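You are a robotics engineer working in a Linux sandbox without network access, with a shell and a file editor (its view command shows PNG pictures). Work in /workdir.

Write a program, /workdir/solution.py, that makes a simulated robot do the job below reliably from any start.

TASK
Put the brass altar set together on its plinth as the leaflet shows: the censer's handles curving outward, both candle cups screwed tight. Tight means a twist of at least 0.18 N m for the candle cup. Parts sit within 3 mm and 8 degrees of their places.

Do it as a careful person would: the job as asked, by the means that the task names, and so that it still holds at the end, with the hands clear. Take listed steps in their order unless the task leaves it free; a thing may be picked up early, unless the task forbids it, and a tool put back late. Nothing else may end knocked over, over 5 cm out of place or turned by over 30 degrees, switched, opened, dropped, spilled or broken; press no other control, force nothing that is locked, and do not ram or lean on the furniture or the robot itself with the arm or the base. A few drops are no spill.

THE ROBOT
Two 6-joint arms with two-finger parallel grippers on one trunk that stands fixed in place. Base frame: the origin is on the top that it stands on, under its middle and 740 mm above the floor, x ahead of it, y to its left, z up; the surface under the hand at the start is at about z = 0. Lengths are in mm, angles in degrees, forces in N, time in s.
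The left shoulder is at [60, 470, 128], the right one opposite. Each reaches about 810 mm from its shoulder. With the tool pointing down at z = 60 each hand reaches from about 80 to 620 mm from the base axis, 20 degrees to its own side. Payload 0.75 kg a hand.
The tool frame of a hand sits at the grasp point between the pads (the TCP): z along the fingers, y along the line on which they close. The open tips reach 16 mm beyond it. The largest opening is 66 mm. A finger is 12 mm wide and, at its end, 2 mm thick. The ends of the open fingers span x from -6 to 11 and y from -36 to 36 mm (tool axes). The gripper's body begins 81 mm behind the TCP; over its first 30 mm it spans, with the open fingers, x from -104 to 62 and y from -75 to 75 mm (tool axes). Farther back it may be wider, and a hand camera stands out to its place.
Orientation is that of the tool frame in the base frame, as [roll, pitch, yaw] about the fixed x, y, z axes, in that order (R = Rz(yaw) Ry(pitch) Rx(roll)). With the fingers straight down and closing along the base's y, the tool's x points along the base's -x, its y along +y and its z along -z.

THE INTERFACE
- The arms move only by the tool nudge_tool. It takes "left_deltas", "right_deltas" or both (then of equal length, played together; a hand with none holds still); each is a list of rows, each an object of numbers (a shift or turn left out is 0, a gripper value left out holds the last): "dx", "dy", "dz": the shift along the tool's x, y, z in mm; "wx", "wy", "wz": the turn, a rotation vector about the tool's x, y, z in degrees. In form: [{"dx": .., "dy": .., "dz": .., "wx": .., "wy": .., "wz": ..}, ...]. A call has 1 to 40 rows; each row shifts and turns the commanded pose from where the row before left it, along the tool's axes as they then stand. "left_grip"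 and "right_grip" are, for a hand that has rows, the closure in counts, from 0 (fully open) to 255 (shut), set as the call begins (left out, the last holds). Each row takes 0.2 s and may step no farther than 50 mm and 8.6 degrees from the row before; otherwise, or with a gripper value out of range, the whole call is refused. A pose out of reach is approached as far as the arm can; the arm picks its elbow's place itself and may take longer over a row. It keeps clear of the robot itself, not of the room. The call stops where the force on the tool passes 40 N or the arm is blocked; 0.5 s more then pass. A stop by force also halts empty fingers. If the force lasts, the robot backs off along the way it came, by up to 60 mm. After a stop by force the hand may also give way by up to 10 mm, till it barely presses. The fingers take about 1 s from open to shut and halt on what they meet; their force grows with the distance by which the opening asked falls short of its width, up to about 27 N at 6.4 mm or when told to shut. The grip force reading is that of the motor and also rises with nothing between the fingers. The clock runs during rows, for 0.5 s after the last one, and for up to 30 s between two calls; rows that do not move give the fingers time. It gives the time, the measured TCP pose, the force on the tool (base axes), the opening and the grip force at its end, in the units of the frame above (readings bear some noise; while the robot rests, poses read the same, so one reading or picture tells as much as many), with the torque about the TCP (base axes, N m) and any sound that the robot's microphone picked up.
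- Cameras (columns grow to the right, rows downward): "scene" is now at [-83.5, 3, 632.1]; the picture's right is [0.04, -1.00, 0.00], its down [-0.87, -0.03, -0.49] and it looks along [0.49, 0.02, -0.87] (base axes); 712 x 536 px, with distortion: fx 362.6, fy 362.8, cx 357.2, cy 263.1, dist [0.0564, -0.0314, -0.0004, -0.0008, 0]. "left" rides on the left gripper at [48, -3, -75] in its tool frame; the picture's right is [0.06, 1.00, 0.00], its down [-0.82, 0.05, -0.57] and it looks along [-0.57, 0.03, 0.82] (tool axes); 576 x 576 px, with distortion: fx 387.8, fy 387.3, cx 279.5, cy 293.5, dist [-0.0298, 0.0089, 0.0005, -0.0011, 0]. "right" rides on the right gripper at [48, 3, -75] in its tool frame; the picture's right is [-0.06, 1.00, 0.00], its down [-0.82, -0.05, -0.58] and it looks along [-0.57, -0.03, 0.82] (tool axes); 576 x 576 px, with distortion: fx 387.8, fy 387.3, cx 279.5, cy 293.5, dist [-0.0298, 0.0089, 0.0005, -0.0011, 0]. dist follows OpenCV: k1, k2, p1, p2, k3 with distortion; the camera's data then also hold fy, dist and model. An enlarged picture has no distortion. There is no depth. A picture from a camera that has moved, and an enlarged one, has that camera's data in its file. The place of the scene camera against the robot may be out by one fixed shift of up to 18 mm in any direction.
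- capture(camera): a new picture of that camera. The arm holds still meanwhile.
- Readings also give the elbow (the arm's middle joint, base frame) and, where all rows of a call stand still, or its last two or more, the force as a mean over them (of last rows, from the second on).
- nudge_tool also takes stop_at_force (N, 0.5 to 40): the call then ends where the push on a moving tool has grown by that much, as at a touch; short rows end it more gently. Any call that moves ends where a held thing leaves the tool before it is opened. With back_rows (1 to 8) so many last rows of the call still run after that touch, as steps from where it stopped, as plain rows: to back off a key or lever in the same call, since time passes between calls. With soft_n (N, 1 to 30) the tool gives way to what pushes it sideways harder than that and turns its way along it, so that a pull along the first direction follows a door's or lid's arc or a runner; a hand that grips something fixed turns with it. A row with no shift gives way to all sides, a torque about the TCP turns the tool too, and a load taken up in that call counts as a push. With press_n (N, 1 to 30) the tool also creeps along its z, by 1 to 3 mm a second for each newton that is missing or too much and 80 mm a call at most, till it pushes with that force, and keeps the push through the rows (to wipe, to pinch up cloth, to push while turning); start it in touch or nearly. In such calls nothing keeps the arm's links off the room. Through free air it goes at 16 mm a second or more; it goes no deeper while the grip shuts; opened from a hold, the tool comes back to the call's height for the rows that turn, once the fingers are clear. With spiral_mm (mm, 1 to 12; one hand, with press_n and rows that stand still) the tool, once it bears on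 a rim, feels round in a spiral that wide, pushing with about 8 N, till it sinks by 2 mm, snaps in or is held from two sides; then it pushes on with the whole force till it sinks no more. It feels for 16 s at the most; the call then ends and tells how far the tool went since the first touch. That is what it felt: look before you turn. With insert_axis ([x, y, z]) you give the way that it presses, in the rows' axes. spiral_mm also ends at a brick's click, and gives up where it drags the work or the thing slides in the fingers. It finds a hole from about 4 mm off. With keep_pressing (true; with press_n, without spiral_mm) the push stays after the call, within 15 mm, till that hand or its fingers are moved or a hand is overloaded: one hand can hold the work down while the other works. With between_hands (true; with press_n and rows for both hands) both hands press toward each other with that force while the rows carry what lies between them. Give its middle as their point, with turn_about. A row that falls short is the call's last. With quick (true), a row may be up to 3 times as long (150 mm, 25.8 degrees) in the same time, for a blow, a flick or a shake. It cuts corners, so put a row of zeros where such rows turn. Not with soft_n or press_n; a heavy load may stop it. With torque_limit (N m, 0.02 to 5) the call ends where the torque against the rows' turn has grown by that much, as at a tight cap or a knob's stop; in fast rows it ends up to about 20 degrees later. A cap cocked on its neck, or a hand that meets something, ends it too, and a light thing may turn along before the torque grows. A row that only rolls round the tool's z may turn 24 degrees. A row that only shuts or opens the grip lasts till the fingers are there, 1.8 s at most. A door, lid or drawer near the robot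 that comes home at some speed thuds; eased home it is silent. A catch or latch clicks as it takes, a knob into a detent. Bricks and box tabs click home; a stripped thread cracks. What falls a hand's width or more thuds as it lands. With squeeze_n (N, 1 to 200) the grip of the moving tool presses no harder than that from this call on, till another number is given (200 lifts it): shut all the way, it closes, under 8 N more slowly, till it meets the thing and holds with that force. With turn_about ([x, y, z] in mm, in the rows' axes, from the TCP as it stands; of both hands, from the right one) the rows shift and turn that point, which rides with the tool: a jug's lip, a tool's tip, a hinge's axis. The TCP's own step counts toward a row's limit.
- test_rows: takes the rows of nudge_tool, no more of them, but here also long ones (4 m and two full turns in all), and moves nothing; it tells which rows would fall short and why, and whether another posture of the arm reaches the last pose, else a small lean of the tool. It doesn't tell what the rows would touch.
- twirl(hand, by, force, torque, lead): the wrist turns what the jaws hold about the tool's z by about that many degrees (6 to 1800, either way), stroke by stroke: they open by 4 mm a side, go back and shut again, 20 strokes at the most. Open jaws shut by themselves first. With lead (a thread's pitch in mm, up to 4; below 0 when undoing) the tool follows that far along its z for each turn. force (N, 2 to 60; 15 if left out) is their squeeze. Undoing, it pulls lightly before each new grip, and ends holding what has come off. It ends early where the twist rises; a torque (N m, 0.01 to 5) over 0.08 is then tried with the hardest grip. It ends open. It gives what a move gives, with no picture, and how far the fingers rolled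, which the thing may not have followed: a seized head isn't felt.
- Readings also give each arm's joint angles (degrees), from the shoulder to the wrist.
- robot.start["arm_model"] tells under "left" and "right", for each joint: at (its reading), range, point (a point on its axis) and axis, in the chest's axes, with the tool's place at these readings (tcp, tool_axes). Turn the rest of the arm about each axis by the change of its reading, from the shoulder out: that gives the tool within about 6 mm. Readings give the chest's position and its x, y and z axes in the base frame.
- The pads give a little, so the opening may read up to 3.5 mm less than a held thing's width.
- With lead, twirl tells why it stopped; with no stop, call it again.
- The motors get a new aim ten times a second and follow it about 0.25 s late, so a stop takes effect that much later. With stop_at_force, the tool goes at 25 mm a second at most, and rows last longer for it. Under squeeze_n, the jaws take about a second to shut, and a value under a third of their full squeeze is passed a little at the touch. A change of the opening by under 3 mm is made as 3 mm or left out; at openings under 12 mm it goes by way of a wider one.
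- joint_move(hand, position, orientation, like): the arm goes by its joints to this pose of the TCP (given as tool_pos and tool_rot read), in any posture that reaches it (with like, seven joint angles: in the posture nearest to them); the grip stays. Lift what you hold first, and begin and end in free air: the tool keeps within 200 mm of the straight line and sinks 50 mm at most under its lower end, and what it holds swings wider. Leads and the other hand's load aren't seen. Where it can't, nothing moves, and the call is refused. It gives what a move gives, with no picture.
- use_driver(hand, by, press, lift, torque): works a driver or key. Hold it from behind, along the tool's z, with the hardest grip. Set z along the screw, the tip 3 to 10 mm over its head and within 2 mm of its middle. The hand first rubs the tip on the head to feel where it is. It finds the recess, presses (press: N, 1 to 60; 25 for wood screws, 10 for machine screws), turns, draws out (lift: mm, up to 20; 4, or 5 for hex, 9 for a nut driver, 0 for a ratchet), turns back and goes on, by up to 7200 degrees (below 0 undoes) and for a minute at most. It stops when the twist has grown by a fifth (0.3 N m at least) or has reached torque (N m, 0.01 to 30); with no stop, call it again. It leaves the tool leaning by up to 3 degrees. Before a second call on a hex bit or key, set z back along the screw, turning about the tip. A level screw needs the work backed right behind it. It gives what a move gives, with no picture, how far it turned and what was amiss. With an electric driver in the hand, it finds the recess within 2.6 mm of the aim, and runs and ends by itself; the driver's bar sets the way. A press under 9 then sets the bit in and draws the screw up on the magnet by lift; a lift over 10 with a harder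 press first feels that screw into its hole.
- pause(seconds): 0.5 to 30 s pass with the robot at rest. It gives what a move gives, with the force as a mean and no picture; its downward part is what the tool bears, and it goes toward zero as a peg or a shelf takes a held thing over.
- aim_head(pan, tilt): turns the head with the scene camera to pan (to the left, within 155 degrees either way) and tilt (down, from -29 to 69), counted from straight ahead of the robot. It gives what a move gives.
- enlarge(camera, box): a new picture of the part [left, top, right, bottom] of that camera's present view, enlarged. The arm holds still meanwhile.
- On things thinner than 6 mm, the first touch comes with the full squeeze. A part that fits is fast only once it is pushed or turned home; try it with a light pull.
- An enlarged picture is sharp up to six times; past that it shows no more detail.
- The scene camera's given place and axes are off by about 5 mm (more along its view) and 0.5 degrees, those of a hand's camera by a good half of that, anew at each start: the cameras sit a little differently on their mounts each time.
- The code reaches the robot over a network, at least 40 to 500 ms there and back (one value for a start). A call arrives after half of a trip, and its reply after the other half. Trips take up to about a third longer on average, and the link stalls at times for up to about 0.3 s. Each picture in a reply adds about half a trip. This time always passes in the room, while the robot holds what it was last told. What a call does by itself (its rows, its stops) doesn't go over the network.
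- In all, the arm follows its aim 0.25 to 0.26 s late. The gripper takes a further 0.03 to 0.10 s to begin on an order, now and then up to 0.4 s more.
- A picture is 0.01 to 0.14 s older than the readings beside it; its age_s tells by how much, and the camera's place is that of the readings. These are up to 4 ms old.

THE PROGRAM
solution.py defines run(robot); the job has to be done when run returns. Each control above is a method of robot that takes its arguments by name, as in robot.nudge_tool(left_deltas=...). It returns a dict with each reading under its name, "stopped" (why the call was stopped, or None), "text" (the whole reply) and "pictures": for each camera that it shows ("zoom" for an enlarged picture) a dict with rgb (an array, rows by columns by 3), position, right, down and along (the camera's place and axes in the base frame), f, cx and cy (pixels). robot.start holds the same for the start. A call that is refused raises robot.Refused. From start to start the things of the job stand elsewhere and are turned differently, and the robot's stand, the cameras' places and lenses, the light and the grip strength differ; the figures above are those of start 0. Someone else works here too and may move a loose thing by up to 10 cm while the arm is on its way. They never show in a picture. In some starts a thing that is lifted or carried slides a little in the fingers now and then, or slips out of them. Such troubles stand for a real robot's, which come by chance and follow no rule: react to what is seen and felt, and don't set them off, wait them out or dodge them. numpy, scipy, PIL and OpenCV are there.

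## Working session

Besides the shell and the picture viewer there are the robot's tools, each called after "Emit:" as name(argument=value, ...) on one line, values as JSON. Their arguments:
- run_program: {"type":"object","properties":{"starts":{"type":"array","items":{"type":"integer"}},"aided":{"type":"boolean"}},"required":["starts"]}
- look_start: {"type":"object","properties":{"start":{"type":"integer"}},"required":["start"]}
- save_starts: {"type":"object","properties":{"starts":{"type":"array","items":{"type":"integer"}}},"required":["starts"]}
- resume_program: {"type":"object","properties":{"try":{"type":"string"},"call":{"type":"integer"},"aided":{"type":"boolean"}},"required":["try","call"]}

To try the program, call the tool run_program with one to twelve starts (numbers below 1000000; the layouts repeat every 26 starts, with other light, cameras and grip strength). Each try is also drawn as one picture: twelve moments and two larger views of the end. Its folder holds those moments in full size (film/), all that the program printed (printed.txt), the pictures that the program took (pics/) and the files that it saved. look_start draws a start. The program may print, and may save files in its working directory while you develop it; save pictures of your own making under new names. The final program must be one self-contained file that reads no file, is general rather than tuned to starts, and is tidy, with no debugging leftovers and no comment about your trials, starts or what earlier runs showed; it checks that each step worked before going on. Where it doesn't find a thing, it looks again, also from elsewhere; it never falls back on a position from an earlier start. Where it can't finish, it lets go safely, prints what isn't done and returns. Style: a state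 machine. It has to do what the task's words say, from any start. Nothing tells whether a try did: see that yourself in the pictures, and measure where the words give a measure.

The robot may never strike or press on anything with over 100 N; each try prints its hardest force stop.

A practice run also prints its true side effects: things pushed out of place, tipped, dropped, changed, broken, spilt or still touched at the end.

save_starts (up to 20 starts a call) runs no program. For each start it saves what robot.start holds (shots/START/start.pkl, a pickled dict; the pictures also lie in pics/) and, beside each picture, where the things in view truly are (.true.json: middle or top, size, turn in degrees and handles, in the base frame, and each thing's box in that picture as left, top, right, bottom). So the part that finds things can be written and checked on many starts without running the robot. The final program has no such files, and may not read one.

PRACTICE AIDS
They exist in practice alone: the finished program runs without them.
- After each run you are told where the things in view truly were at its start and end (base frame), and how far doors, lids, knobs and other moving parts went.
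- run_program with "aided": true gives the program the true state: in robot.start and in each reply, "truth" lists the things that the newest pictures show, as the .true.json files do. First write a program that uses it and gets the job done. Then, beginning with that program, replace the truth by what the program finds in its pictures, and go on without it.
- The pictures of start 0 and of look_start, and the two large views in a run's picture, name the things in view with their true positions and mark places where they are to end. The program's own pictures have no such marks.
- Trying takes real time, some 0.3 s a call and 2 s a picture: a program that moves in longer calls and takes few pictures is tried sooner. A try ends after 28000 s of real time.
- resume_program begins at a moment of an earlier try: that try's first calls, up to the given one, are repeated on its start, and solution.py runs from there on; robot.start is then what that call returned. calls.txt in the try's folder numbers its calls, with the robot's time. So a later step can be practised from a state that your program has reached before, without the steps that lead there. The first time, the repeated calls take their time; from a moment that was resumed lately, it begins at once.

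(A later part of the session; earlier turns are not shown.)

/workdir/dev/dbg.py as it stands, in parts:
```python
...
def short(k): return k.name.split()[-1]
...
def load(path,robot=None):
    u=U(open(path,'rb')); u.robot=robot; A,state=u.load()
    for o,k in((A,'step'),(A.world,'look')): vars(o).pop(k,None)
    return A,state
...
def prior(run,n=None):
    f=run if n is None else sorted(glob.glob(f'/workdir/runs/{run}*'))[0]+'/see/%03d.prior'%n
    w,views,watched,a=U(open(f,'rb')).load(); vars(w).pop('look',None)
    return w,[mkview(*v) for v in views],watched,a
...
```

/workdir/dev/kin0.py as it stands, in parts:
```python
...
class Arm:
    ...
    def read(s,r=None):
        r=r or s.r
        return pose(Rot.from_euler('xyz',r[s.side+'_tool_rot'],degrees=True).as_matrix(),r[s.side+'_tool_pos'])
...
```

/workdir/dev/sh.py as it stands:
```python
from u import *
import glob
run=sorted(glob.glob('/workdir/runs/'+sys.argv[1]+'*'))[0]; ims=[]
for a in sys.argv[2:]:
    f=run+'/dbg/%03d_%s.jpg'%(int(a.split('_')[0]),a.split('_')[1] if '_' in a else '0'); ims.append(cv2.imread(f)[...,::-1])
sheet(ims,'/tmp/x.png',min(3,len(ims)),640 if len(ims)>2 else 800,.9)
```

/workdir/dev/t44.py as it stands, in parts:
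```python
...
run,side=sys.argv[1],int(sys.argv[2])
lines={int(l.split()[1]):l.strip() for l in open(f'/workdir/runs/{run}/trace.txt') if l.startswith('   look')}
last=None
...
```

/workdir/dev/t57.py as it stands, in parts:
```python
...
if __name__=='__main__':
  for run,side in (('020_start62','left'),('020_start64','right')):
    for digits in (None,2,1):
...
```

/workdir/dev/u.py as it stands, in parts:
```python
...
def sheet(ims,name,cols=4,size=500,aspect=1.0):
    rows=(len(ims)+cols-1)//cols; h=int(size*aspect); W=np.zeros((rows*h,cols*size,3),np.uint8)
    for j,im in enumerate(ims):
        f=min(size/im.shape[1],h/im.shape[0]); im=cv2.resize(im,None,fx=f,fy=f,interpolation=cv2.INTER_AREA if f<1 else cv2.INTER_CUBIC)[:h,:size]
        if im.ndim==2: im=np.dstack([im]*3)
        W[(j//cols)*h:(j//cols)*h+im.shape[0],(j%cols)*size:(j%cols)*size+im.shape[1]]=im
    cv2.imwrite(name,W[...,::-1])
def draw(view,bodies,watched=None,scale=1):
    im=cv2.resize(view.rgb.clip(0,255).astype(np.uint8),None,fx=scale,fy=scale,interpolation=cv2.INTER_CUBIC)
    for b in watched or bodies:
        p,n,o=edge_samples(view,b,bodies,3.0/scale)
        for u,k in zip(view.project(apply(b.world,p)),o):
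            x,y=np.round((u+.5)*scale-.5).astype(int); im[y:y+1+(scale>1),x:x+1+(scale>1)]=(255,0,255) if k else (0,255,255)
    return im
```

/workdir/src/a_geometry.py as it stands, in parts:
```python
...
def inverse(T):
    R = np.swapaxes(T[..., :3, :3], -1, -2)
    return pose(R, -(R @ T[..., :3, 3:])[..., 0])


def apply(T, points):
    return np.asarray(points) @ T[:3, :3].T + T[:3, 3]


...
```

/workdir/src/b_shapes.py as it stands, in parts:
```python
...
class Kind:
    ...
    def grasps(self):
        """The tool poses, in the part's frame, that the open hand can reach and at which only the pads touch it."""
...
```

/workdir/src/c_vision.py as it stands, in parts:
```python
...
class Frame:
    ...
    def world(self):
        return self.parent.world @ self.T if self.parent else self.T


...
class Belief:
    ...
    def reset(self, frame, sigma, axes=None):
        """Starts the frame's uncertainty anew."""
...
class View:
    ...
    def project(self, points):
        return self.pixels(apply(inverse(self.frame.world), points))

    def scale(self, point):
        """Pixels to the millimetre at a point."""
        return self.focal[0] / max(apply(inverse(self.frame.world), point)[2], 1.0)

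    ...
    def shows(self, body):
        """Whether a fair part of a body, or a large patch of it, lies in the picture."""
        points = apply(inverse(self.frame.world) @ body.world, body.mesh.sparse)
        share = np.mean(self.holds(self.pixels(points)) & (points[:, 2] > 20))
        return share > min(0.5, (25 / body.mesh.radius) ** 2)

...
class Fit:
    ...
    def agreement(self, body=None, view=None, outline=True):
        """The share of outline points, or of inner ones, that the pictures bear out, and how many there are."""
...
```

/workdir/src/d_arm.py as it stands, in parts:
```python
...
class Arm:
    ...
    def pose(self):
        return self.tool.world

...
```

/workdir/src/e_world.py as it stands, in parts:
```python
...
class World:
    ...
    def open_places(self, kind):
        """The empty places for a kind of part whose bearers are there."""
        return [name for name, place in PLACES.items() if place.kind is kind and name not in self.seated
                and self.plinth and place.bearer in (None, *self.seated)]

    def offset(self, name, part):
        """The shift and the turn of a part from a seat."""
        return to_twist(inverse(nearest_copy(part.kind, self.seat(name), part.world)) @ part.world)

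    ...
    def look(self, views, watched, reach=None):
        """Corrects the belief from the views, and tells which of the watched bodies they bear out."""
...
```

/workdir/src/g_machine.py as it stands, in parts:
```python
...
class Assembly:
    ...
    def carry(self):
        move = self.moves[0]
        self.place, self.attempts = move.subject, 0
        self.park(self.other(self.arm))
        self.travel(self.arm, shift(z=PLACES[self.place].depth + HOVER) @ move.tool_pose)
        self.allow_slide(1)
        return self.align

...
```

```bash
cd /workdir/dev; awk -v a=250 -v b=345 '/^\[/{n=substr($1,2)+0} n>=a&&n<=b' ../runs/020_start66/trace.txt | grep -v push | cut -c1-150 | head -64; grep -n "dish q\|forget dish" ../runs/020_start66/trace.txt
```

```text
[252 375s 558r] decide 
[252 375s 558r] hand_over offe:r58 rece:l31 seat:l10 second handle
   look 43 s3.8 handle:67 
   look 44 s2.1 handle:82/68 
      shut 12.5 of 12.0 force 32.9
   look 45 s1.1 handle:77 
[266 411s 596r] decide 
[266 411s 596r] carry seat:l10 second handle
[268 423s 606r] align 
   look 46 s5.3 handle:56/85/55 plinth:100/78/62 foot:100/90/84 stand:-/100/- bowl:78/84/87 lid:100/92/94 
      offset [1.3 -5.2 25.7 -3.5 -1.8 -0.7]
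   look 47 s2.0 handle:87/95/61 plinth:100/82/61 foot:87/91/82 stand:-/84/- bowl:93/79/83 lid:98/90/92 
      offset [0.6 -1.6 22.6 -0.8 -0.1 -0.1]
[281 436s 629r] insert 
   look 48 s24.9 handle:84/92/60 plinth:100/84/44 foot:89/88/78 stand:-/92/59 bowl:100/53/75 lid:100/95/90 
      offset [-0.4 -2.5 14.5 -0.0 -8.1 1.2]
[293 450s 661r] align 
   look 49 s7.1 handle:70/80/72 plinth:100/83/58 foot:81/90/87 stand:-/93/- bowl:78/92/86 lid:100/95/94 
      offset [1.7 -2.4 17.3 -0.6 -1.4 -1.8]
   look 50 s3.3 handle:94/91/45 plinth:100/81/58 foot:87/86/79 stand:-/92/- bowl:93/91/85 lid:100/94/95 
      offset [0.4 0.3 21.8 -0.0 -0.6 -0.6]
[301 457s 679r] insert 
   look 51 s23.5 handle:73/92/61 plinth:100/87/46 foot:97/90/79 stand:-/78/66 bowl:100/57/84 lid:100/100/95 
      offset [-0.7 -2.5 14.6 -0.6 -8.5 2.2]
[311 468s 703r] align 
   look 52 s6.4 handle:85/79/66 plinth:100/86/57 foot:89/92/85 stand:-/86/- bowl:92/88/84 lid:100/92/91 
      offset [2.5 -2.3 18.6 -0.9 -2.5 1.3]
   look 53 s3.1 handle:93/94/65 plinth:100/87/56 foot:76/87/89 stand:-/86/- bowl:100/90/83 lid:100/93/92 
      offset [1.1 -0.1 21.4 0.6 -0.4 0.0]
[323 479s 727r] insert 
   look 54 s16.7 handle:75/90/57 plinth:100/81/43 foot:83/89/83 stand:-/78/73 bowl:75/80/86 lid:100/96/92 
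      offset [-0.7 -2.5 15.5 -0.5 -6.2 0.9]
[332 489s 750r] align 
   look 55 s4.6 handle:50/81/67 plinth:100/85/60 foot:84/89/80 stand:-/86/- bowl:86/87/82 lid:100/94/89 
      offset [1.6 -2.7 18.8 -0.8 -2.0 0.9]
   look 56 s3.9 handle:68/87/57 plinth:100/85/57 foot:85/89/73 stand:-/86/- bowl:91/84/82 lid:100/90/91 
      offset [0.9 2.4 22.1 0.6 -0.3 -0.3]
[340 496s 770r] insert 
   look 57 s14.2 handle:75/87/72 plinth:97/82/47 foot:79/87/83 stand:-/68/76 bowl:87/85/86 lid:100/94/97 
      offset [-0.2 -2.4 15.3 -0.9 -5.6 1.1]
13:   found dish q0.96 [470.4 -289.5 8.0] tilt 0
15:   found dish q0.86 [573.8 515.1 8.1] tilt 179
415:   forget dish [569.8 518.0 8.1]
417:   found dish q0.84 [571.3 507.4 8.1] tilt 180
421:   forget dish [571.3 507.4 8.1]
425:   found dish q0.85 [566.1 508.8 8.0] tilt 0
```

```bash
cd /workdir/dev; python sh.py 020_start66 47_0 47_1 47_2 48_0 48_1 48_2; awk -v a=281 -v b=292 '/^\[/{n=substr($1,2)+0} n>=a&&n<=b' ../runs/020_start66/trace.txt | grep push; awk -v a=345 -v b=400 '/^\[/{n=substr($1,2)+0} n>=a&&n<=b' ../runs/020_start66/trace.txt | grep -v push | cut -c1-150 | head -14
```

```text
      push [0.2 0.3 -4.0] miss [-0.0 -0.4 0.4] F [12.7 -9.9 1.4]
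      push [-0.0 0.4 -4.0] miss [1.1 1.5 0.9] F [6.2 -3.0 10.4]
      push [-1.1 -1.5 -4.0] miss [1.7 2.3 2.8] F [2.2 1.3 9.7]
      push [-1.7 -2.3 -4.0] miss [2.1 2.4 3.2] F [6.2 -0.7 12.3]
      push [-2.1 -2.4 -4.0] miss [2.3 2.4 3.7] F [7.4 -2.7 15.4]
      push [-2.3 -2.4 -4.0] miss [2.9 2.0 3.5] F [9.3 -2.4 15.4]
      push [-2.9 -2.0 -4.0] miss [3.2 2.2 3.7] F [7.4 -0.7 14.7]
      push [-3.2 -2.2 -4.0] miss [3.3 2.2 4.0] F [3.5 -0.2 10.6]
      push [0.0 0.0 6.5] miss [-2.3 -3.2 0.2] F [-0.4 0.1 -1.7]
[349 506s 794r] align 
   look 58 s3.6 handle:80/91/55 plinth:100/86/55 foot:76/88/82 stand:-/73/- bowl:100/82/82 lid:100/91/85 
      offset [0.9 -1.5 18.6 -0.5 -1.2 0.7]
   look 59 s2.8 handle:83/94/53 plinth:97/89/51 foot:78/90/81 stand:-/93/- bowl:93/81/83 lid:100/92/86 
      offset [-0.4 -0.9 22.7 0.0 -0.7 0.3]
[360 516s 810r] insert 
   look 60 s13.7 handle:90/96/62 plinth:100/81/40 foot:80/88/80 stand:-/80/76 bowl:100/78/86 lid:100/96/93 
      offset [-0.2 -2.6 14.9 -1.1 -5.2 0.5]
[370 528s 830r] align 
   look 61 s3.5 handle:80/91/58 plinth:98/87/55 foot:85/86/83 stand:-/87/- bowl:32/80/82 lid:100/92/85 
      offset [0.9 -0.1 18.4 -0.3 -0.8 0.4]
[373 528s 835r] choose 
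[373 528s 835r] decide 
[373 528s 835r] carry seat:l23 second handle
```

View /tmp/x.png

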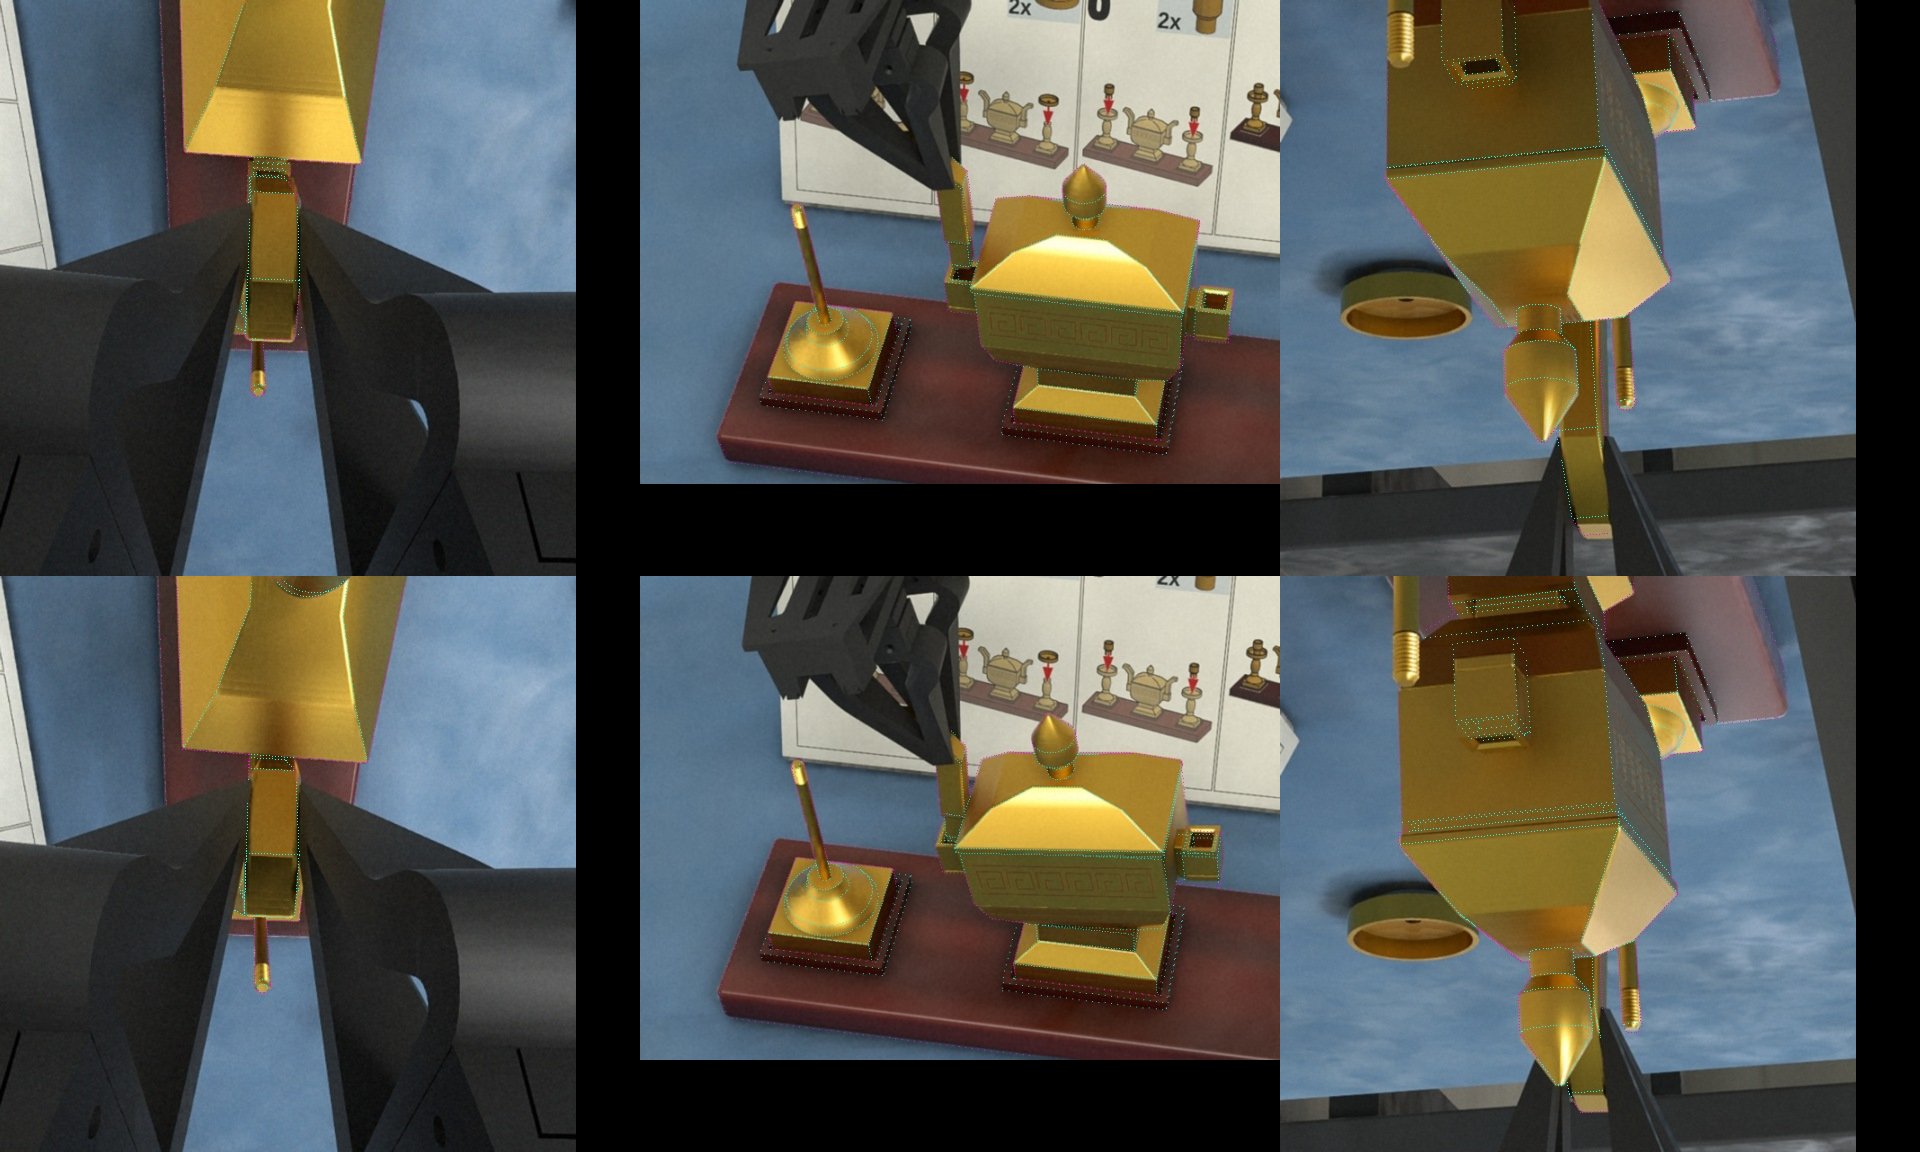

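```bash
cd /workdir/dev; cat rl.py; cat > zl.py <<'E'
"""Zoomed crops round the held part's origin, plain and with the posterior overlay: zl.py RUN n_view ..."""
from dbg import *
ims=[]
for a in sys.argv[2:]:
    n,i=map(int,a.split('_')); w,views,watched,args=prior(sys.argv[1],n); w.look(views,watched,*args); v=views[i]; v.frame=v.camera
    part=watched[0]; c=v.project(apply(part.world,(0,0,10))); r=int(v.scale(part.world[:3,3])*32); x,y=c.astype(int); S=4
    full=[cv2.resize(v.rgb.clip(0,255).astype(np.uint8),None,fx=S,fy=S,interpolation=cv2.INTER_CUBIC),draw(v,w.bodies,[b for b in watched if v.shows(b)],S)]
    ims+=[f[max(0,y-r)*S:(y+r)*S,max(0,x-r)*S:(x+r)*S] for f in full]
sheet(ims,'/tmp/x.png',4,450,1)
E
python zl.py 020_start66 47_0 47_1 50_0 56_0
```

```text
"""Replays single looks: rl.py RUN n n ... (sheet of the last ones in /tmp/x.png)"""
from dbg import *
def replay(run,n,extra=True,draws=None):
    w,views,watched,a=prior(run,n)
    if extra and len(views)>1: watched=list(dict.fromkeys(watched+list(w.seated.values())))
    t=time.time(); ok=w.look(views,watched,*a); f=FIT[0]; part=watched[0]
    txt=' '.join(f"{name(b)}:"+'/'.join('%d'%(100*f.agreement(b,v)[0]) if f.agreement(b,v)[1] else '-' for v in views) for b in ok)
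    bad=[name(b) for b in watched if b not in ok and any(v.shows(b) for v in views)]
    offs=[to_twist(inverse(nearest_copy(part.kind,w.seat(k),part.world))@part.world) for k,p in PLACES.items() if p.kind is getattr(part,'kind',0) and (p.bearer is None or p.bearer in w.seated)]
    print(n,'%.1fs s%.1f'%(time.time()-t,f.surprise),f1(min(offs,key=lambda o:np.hypot(*o[:2]))) if offs else '',txt,'NOT' if bad else '',*bad)
    if draws is not None: draws+=[draw(v,w.bodies,[b for b in watched if v.shows(b)]) for v in views]
    return w,views,watched
if __name__=='__main__':
    ims=[]
    for n in sys.argv[2:]: replay(sys.argv[1],int(n),draws=ims)
    sheet(ims[-6:],'/tmp/x.png',3,600,.96)
```

View /tmp/x.png

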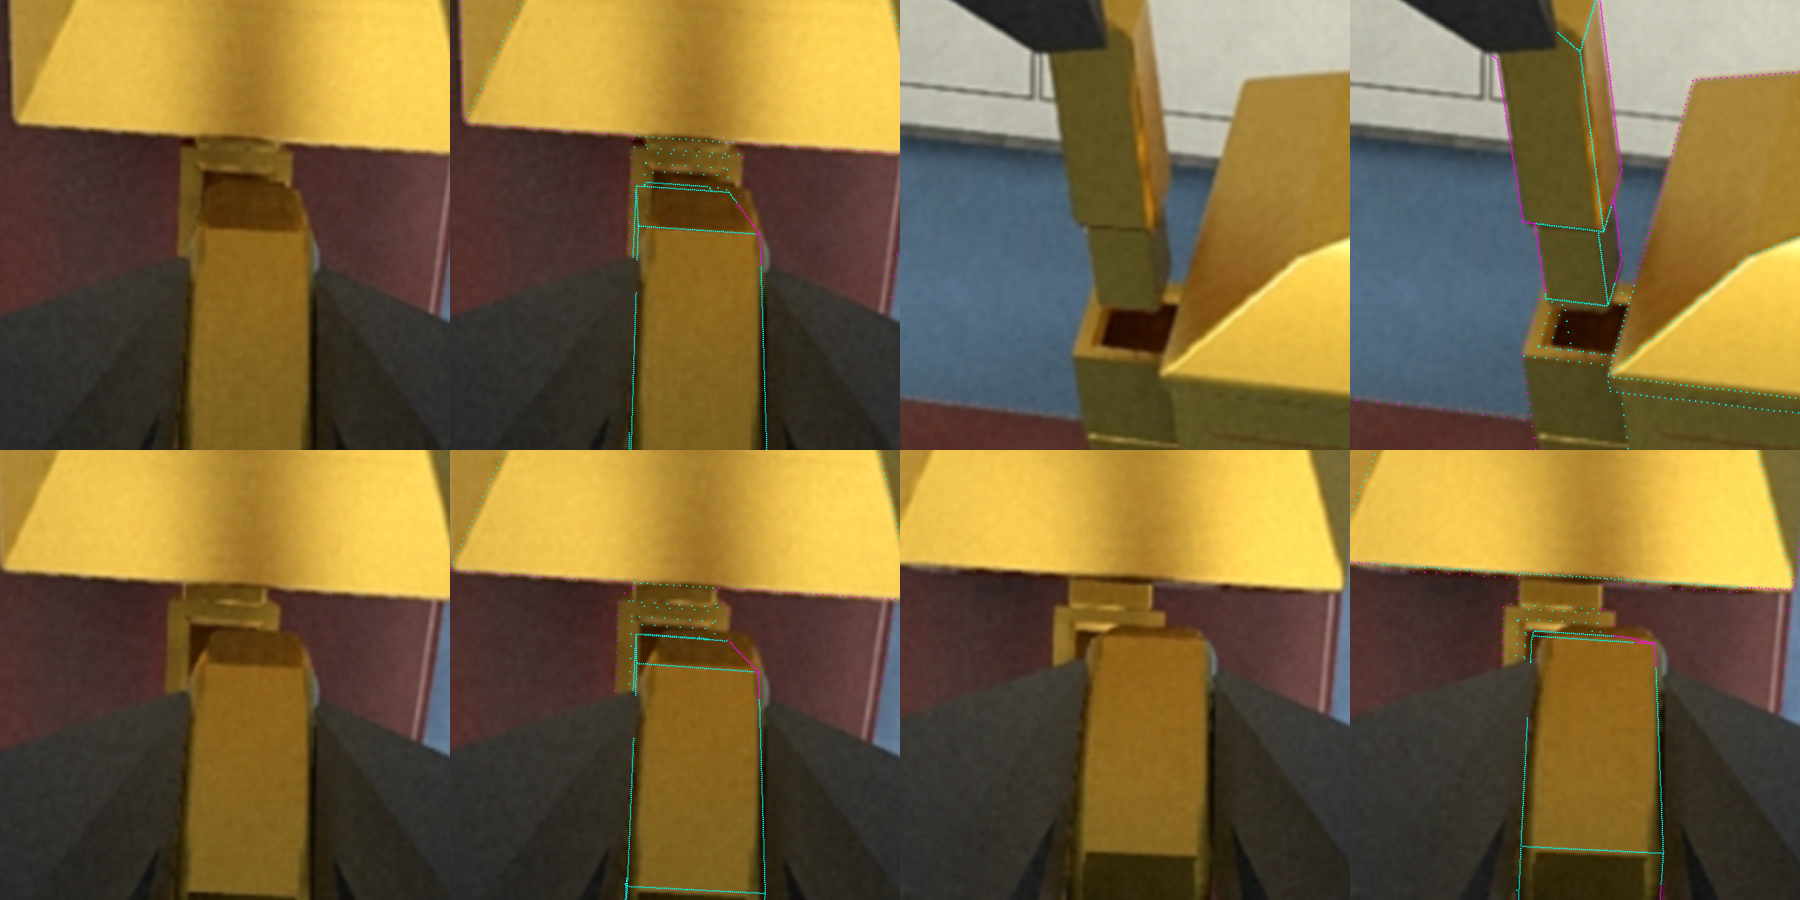

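```bash
cd /workdir/dev; cat > t58.py <<'E'
"""In-hand misalignment (y shift, roll, yaw of the closing line against the pads) through each carry."""
from dbg import *
def skew(A):
    part=A.part; held=inverse(part.T); G=part.kind.grasps.poses
    d,a=gap(part.kind.copies[:,None]@held,G); t,k=np.unravel_index(np.argmin(d+a),a.shape)
    nominal=inverse(part.kind.copies[t])@G[k]; y=(part.T@nominal)[:3,1]; p=apply(part.T@nominal,PINCH)
    return p[1],np.degrees(y[2]),np.degrees(y[0])
if __name__=='__main__':
  for run in sorted(glob.glob('/workdir/runs/020_*')+glob.glob('/workdir/runs/019_*')):
    line=[]
    for f in sorted(glob.glob(run+'/snap/*')):
        s=os.path.basename(f)[5:-4]
        if s in('carry','insert','release'):
            A,_=load(f)
            if short(A.part.kind)!=sys.argv[1]: continue
            if s=='carry': line.append('\n' if line else ''); line.append(f'{run[-2:]} {os.path.basename(f)[:4]} w{A.moves[0].width:.1f}/{A.arm.opening:.1f}')
            line.append(s[0]+'(%.1f %.1f %.1f)'%skew(A))
    print(' '.join(line).replace('\n ','\n'))
E
python t58.py handle | cut -c1-200
```

```text
 28 0290 w12.0/11.3 c(0.5 -0.9 0.9) i(0.1 -0.4 1.1) r(-0.0 -0.2 1.9) 
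28 0355 w12.0/13.3 c(-0.0 0.1 -0.0) i(-0.0 -0.5 0.5) r(0.1 -0.6 0.4)
 30 0255 w12.0/11.8 c(0.3 1.1 -0.5) i(0.2 1.3 -0.0) r(0.1 1.0 0.9) 
30 0337 w12.0/11.5 c(-0.1 0.6 -0.6) i(-0.0 0.8 -0.7) r(0.1 1.1 -0.7)
 37 0246 w12.0/11.3 c(1.1 -1.3 2.2) i(0.0 0.7 0.4) i(0.1 1.1 0.9) r(0.0 1.3 0.8) 
37 0349 w12.0/11.3 c(-0.3 1.4 -0.3) i(-0.2 1.0 1.2) r(-0.2 1.4 1.4)
 42 0262 w12.0/12.0 c(0.1 0.5 1.0) i(0.1 1.4 -0.5) i(0.0 0.9 -0.2) r(-0.1 1.1 -0.0) 
42 0461 w12.0/11.4 c(-0.4 0.6 -1.1) i(-0.2 -1.1 1.2) r(-0.0 -1.2 0.5)
 44 0260 w12.0/11.2 c(-0.2 1.3 -1.6) i(-0.1 1.2 -0.9) r(-0.3 1.7 -0.1) 
44 0414 w12.0/11.2 c(0.4 -0.7 0.3) i(0.2 -1.6 -0.4) r(0.4 -1.7 0.2)
 46 0261 w12.0/11.2 c(0.1 -0.7 -0.1) i(0.4 -4.1 -2.1) r(0.2 -2.1 -0.3) 
46 0338 w12.0/11.2 c(-0.0 -0.3 -0.5) i(0.0 0.5 0.5) r(0.1 0.0 0.4)
 58 0258 w12.0/12.2 c(0.2 1.6 -0.3) i(-0.1 1.2 0.6) r(-0.1 1.7 0.3) 
58 0342 w12.0/11.6 c(-0.0 1.6 0.5) i(0.0 1.9 0.2) r(0.0 1.6 0.0)
 59 0293 w12.0/11.7 c(-0.1 1.0 -0.3) i(-0.2 0.9 0.1) r(-0.1 0.3 0.4) 
59 0368 w12.0/11.3 c(-0.9 2.1 -0.7) i(-0.6 -0.2 -1.1) r(-0.3 -0.4 -0.6)
 60 0301 w12.0/11.0 c(-0.0 -0.5 0.1) i(-0.2 2.3 -1.3) i(-0.2 1.7 -1.0) r(-0.2 1.7 1.0) 
60 0383 w12.0/11.6 c(0.4 -1.6 0.6) i(0.4 0.3 1.6) r(0.3 0.0 1.4)
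 61 0306 w12.0/11.4 c(0.0 -0.1 0.0) i(0.2 0.2 -0.1) r(-0.0 -0.3 1.1) 
61 0364 w12.0/11.7 c(-0.1 1.2 -0.6) i(-0.0 0.9 -0.5) r(0.0 0.7 -0.9)
 62 0296 w12.0/11.8 c(0.1 0.6 0.2) i(-0.2 2.7 -1.0) r(-0.2 1.4 -0.4) 
62 0362 w12.0/11.8 c(0.1 1.7 -1.0) i(0.0 1.5 -0.9) r(0.1 1.3 -1.1)
 64 0303 w12.0/11.5 c(0.0 0.0 -0.3) i(0.1 0.3 -0.4) r(-0.1 0.0 0.0) 
64 0364 w12.0/11.5 c(-0.0 0.9 -0.6) i(0.0 0.4 -0.9) i(0.1 0.3 -0.8) r(0.1 0.5 -0.9)

 66 0266 w12.0/12.5 c(0.1 -0.6 1.0) i(-0.4 3.2 -1.3) i(-0.6 2.9 -1.9) i(-0.7 2.5 -1.4) i(-0.7 2.1 -1.2) i(-0.8 2.1 -0.8) 
66 0373 w12.0/10.9 c(-0.8 2.0 -0.7) i(-0.4 1.6 -1.1) r(-0.1 0.2 0.2) 
66 0425 w12.0/11.3 c(0.4 -0.1 0.8) i(0.4 1.9 2.3) r(0.4 1.7 2.2)
```

```bash
cd /workdir/dev; cat > t59.py <<'E'
from t58 import *
import types
def sk(w,part): return '(%.1f %.1f %.1f)'%skew(types.SimpleNamespace(part=part))
def firstlook(run,snap):
    tr=open(f'/workdir/runs/{run}/trace.txt').read(); i=tr.index(f'[{snap} '); i=tr.index('] align',i); return int(tr[i:].split('look ')[1].split()[0])
ims=[]
for run,snap in(('020_start66',266),('019_start46',261),('020_start62',296),('020_start60',301),('020_start66',425)):
    n=firstlook(run,snap)
    for sig in(None,(3.5,.4,3.5,.7,5,1.5),(3.5,.3,3.5,.4,5,1)):
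        w,views,watched,a=prior(run,n); part=watched[0]; arm=[x for x in w.arms if x.load][0]; before=sk(w,part)
        if sig: w.belief.reset(part,sig,arm.pose@pose(p=PINCH))
        ok=w.look(views,watched,*a); f=FIT[0]; place=min(w.open_places(part.kind),key=lambda k:np.hypot(*w.offset(k,part)[:2]))
        print(run[-2:],n,before,sk(w,part),f1(w.offset(place,part)),'s%.1f'%f.surprise,[int(100*f.agreement(part,v)[0]) for v in views],[int(100*f.agreement(part,v,False)[0]) for v in views],[int(f.agreement(part,v)[1]) for v in views])
        if run=='020_start66' and snap==266:
            v=views[0]; v.frame=v.camera; ims.append(draw(v,w.bodies,[b for b in watched if v.shows(b)],3)[400:1150,550:1100])
sheet(ims,'/tmp/x.png',3,550,1.36)
E
python t59.py
```

```text
66 46 (0.1 -0.6 1.0) (-0.3 2.6 -0.8) [1.4 -5.2 25.5 -3.4 -1.9 -0.6] s5.3 [51, 84, 55] [86, 87, 48] [29, 46, 38]
66 46 (0.1 -0.6 1.0) (0.0 0.2 1.3) [0.6 -2.4 26.8 -0.8 -1.0 1.0] s4.9 [52, 89, 92] [95, 90, 52] [23, 47, 39]
66 46 (0.1 -0.6 1.0) (0.2 -0.0 0.5) [0.5 -2.1 26.9 -0.7 -1.0 0.1] s5.0 [58, 90, 95] [95, 100, 95] [24, 43, 40]
46 47 (0.1 -0.7 -0.1) (0.3 -3.5 -2.4) [1.0 -2.9 28.5 -2.9 -0.7 -2.5] s3.6 [62, 73, 62] [66, 86, 77] [8, 57, 48]
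46 47 (0.1 -0.7 -0.1) (0.1 -0.9 -0.1) [0.6 -0.4 28.9 -0.4 -0.2 -0.2] s3.3 [83, 92, 93] [67, 89, 80] [6, 56, 47]
46 47 (0.1 -0.7 -0.1) (0.1 -0.8 -0.4) [0.6 -0.2 28.8 -0.2 -0.3 -0.5] s3.3 [80, 92, 95] [64, 91, 88] [5, 54, 48]
62 49 (0.1 0.6 0.2) (-0.1 4.3 -2.6) [1.3 -1.8 25.6 -3.8 -1.4 -1.6] s4.7 [87, 81, 52] [71, 82, 60] [32, 43, 46]
62 49 (0.1 0.6 0.2) (-0.1 3.5 -2.0) [1.1 -1.1 25.6 -2.9 -1.3 -1.1] s5.9 [86, 84, 47] [74, 76, 61] [36, 45, 46]
62 49 (0.1 0.6 0.2) (0.2 0.8 -0.4) [0.4 2.0 26.3 -0.0 -0.5 -0.1] s4.0 [72, 93, 93] [90, 85, 95] [33, 45, 46]
60 50 (-0.0 -0.5 0.1) (-0.1 1.6 -1.1) [1.7 -1.6 26.8 -2.3 -0.6 -0.6] s3.4 [91, 98, 41] [83, 80, 64] [37, 55, 43]
60 50 (-0.0 -0.5 0.1) (-0.1 0.8 -0.0) [1.5 -0.7 27.0 -1.4 -0.4 0.4] s3.6 [89, 89, 51] [83, 89, 65] [28, 55, 43]
60 50 (-0.0 -0.5 0.1) (-0.0 -0.4 0.8) [1.1 0.6 27.4 -0.1 0.1 1.0] s3.3 [86, 88, 93] [92, 95, 89] [29, 53, 44]
66 71 (0.4 -0.1 0.8) (0.5 2.0 2.5) [2.9 0.2 29.3 1.0 -3.2 2.5] s5.4 [92, 81, 90] [81, 89, 81] [27, 80, 10]
66 71 (0.4 -0.1 0.8) (0.5 1.2 2.0) [2.9 -0.4 29.2 0.4 -3.1 1.7] s5.6 [85, 85, 90] [73, 90, 78] [27, 67, 10]
66 71 (0.4 -0.1 0.8) (0.5 0.3 1.5) [2.9 -0.9 29.2 -0.2 -3.1 1.0] s5.5 [92, 85, 100] [75, 81, 69] [28, 68, 9]
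```

View /tmp/x.png

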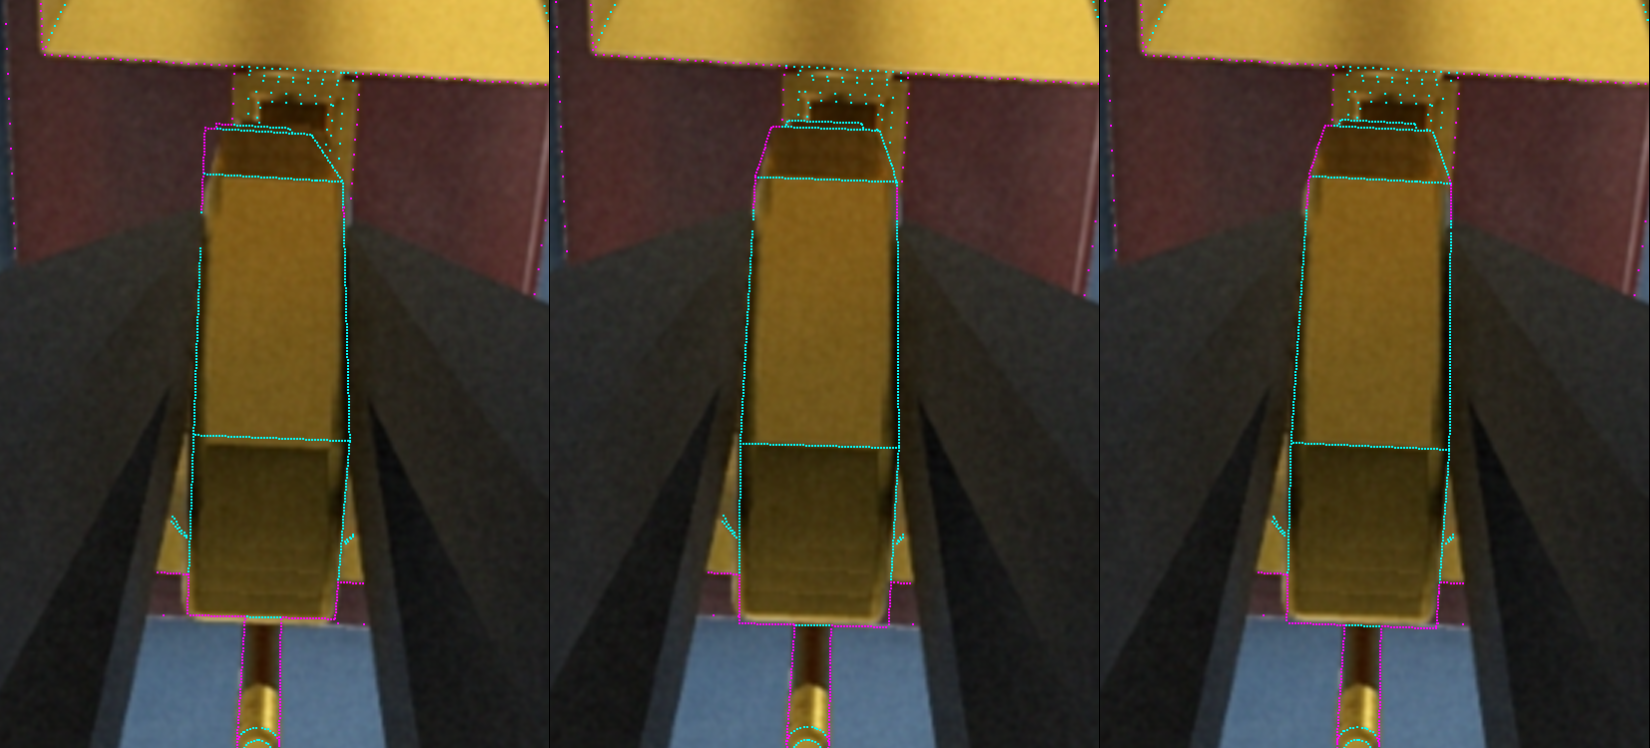

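```bash
cd /workdir/dev; cat > t60.py <<'E'
from t58 import *
from collections import defaultdict
D=defaultdict(list)
for run in sorted(glob.glob('/workdir/runs/020_*')+glob.glob('/workdir/runs/019_*')):
    for f in sorted(glob.glob(run+'/snap/*')):
        s=os.path.basename(f)[5:-4]
        if s in('carry','release'):
            A,_=load(f)
            if s=='carry': c=skew(A)
            else: D[short(A.part.kind)].append(np.r_[c,skew(A)])
for k,v in D.items():
    v=np.array(v); r=lambda x:f1(np.sqrt(np.mean(x**2,0)))
    print(k,len(v),'carry rms',r(v[:,:3]),'release rms',r(v[:,3:]),'change rms',r(v[:,3:]-v[:,:3]),'max',f1(np.abs(v[:,3:]-v[:,:3]).max(0)))
E
python t60.py
```

```text
foot 28 carry rms [0.1 0.3 0.5] release rms [0.1 0.3 0.8] change rms [0.1 0.3 0.7] max [0.4 0.8 2.4]
stand 14 carry rms [0.2 0.7 0.2] release rms [0.1 0.3 0.1] change rms [0.3 0.7 0.2] max [0.8 2.2 0.4]
bowl 13 carry rms [0.1 0.3 0.1] release rms [0.1 0.3 0.1] change rms [0.1 0.1 0.1] max [0.2 0.3 0.2]
lid 13 carry rms [0.2 0.2 0.2] release rms [0.1 0.2 0.3] change rms [0.1 0.2 0.1] max [0.4 0.5 0.2]
handle 26 carry rms [0.4 1.1 0.8] release rms [0.2 1.2 0.9] change rms [0.3 1.2 0.9] max [1.1 2.6 1.7]
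stem 26 carry rms [0.1 0.5 0.6] release rms [0.1 0.7 2.4] change rms [0.1 0.5 2.2] max [0.2 0.9 4.7]
dish 26 carry rms [0.2 0.4 0.5] release rms [0.1 0.6 2.6] change rms [0.2 0.6 2.5] max [0.4 1.3 6.7]
cup 25 carry rms [0.1 0.4 0.8] release rms [0.1 1.0 1.2] change rms [0.1 1.0 1.3] max [0.3 2.1 3.3]
```

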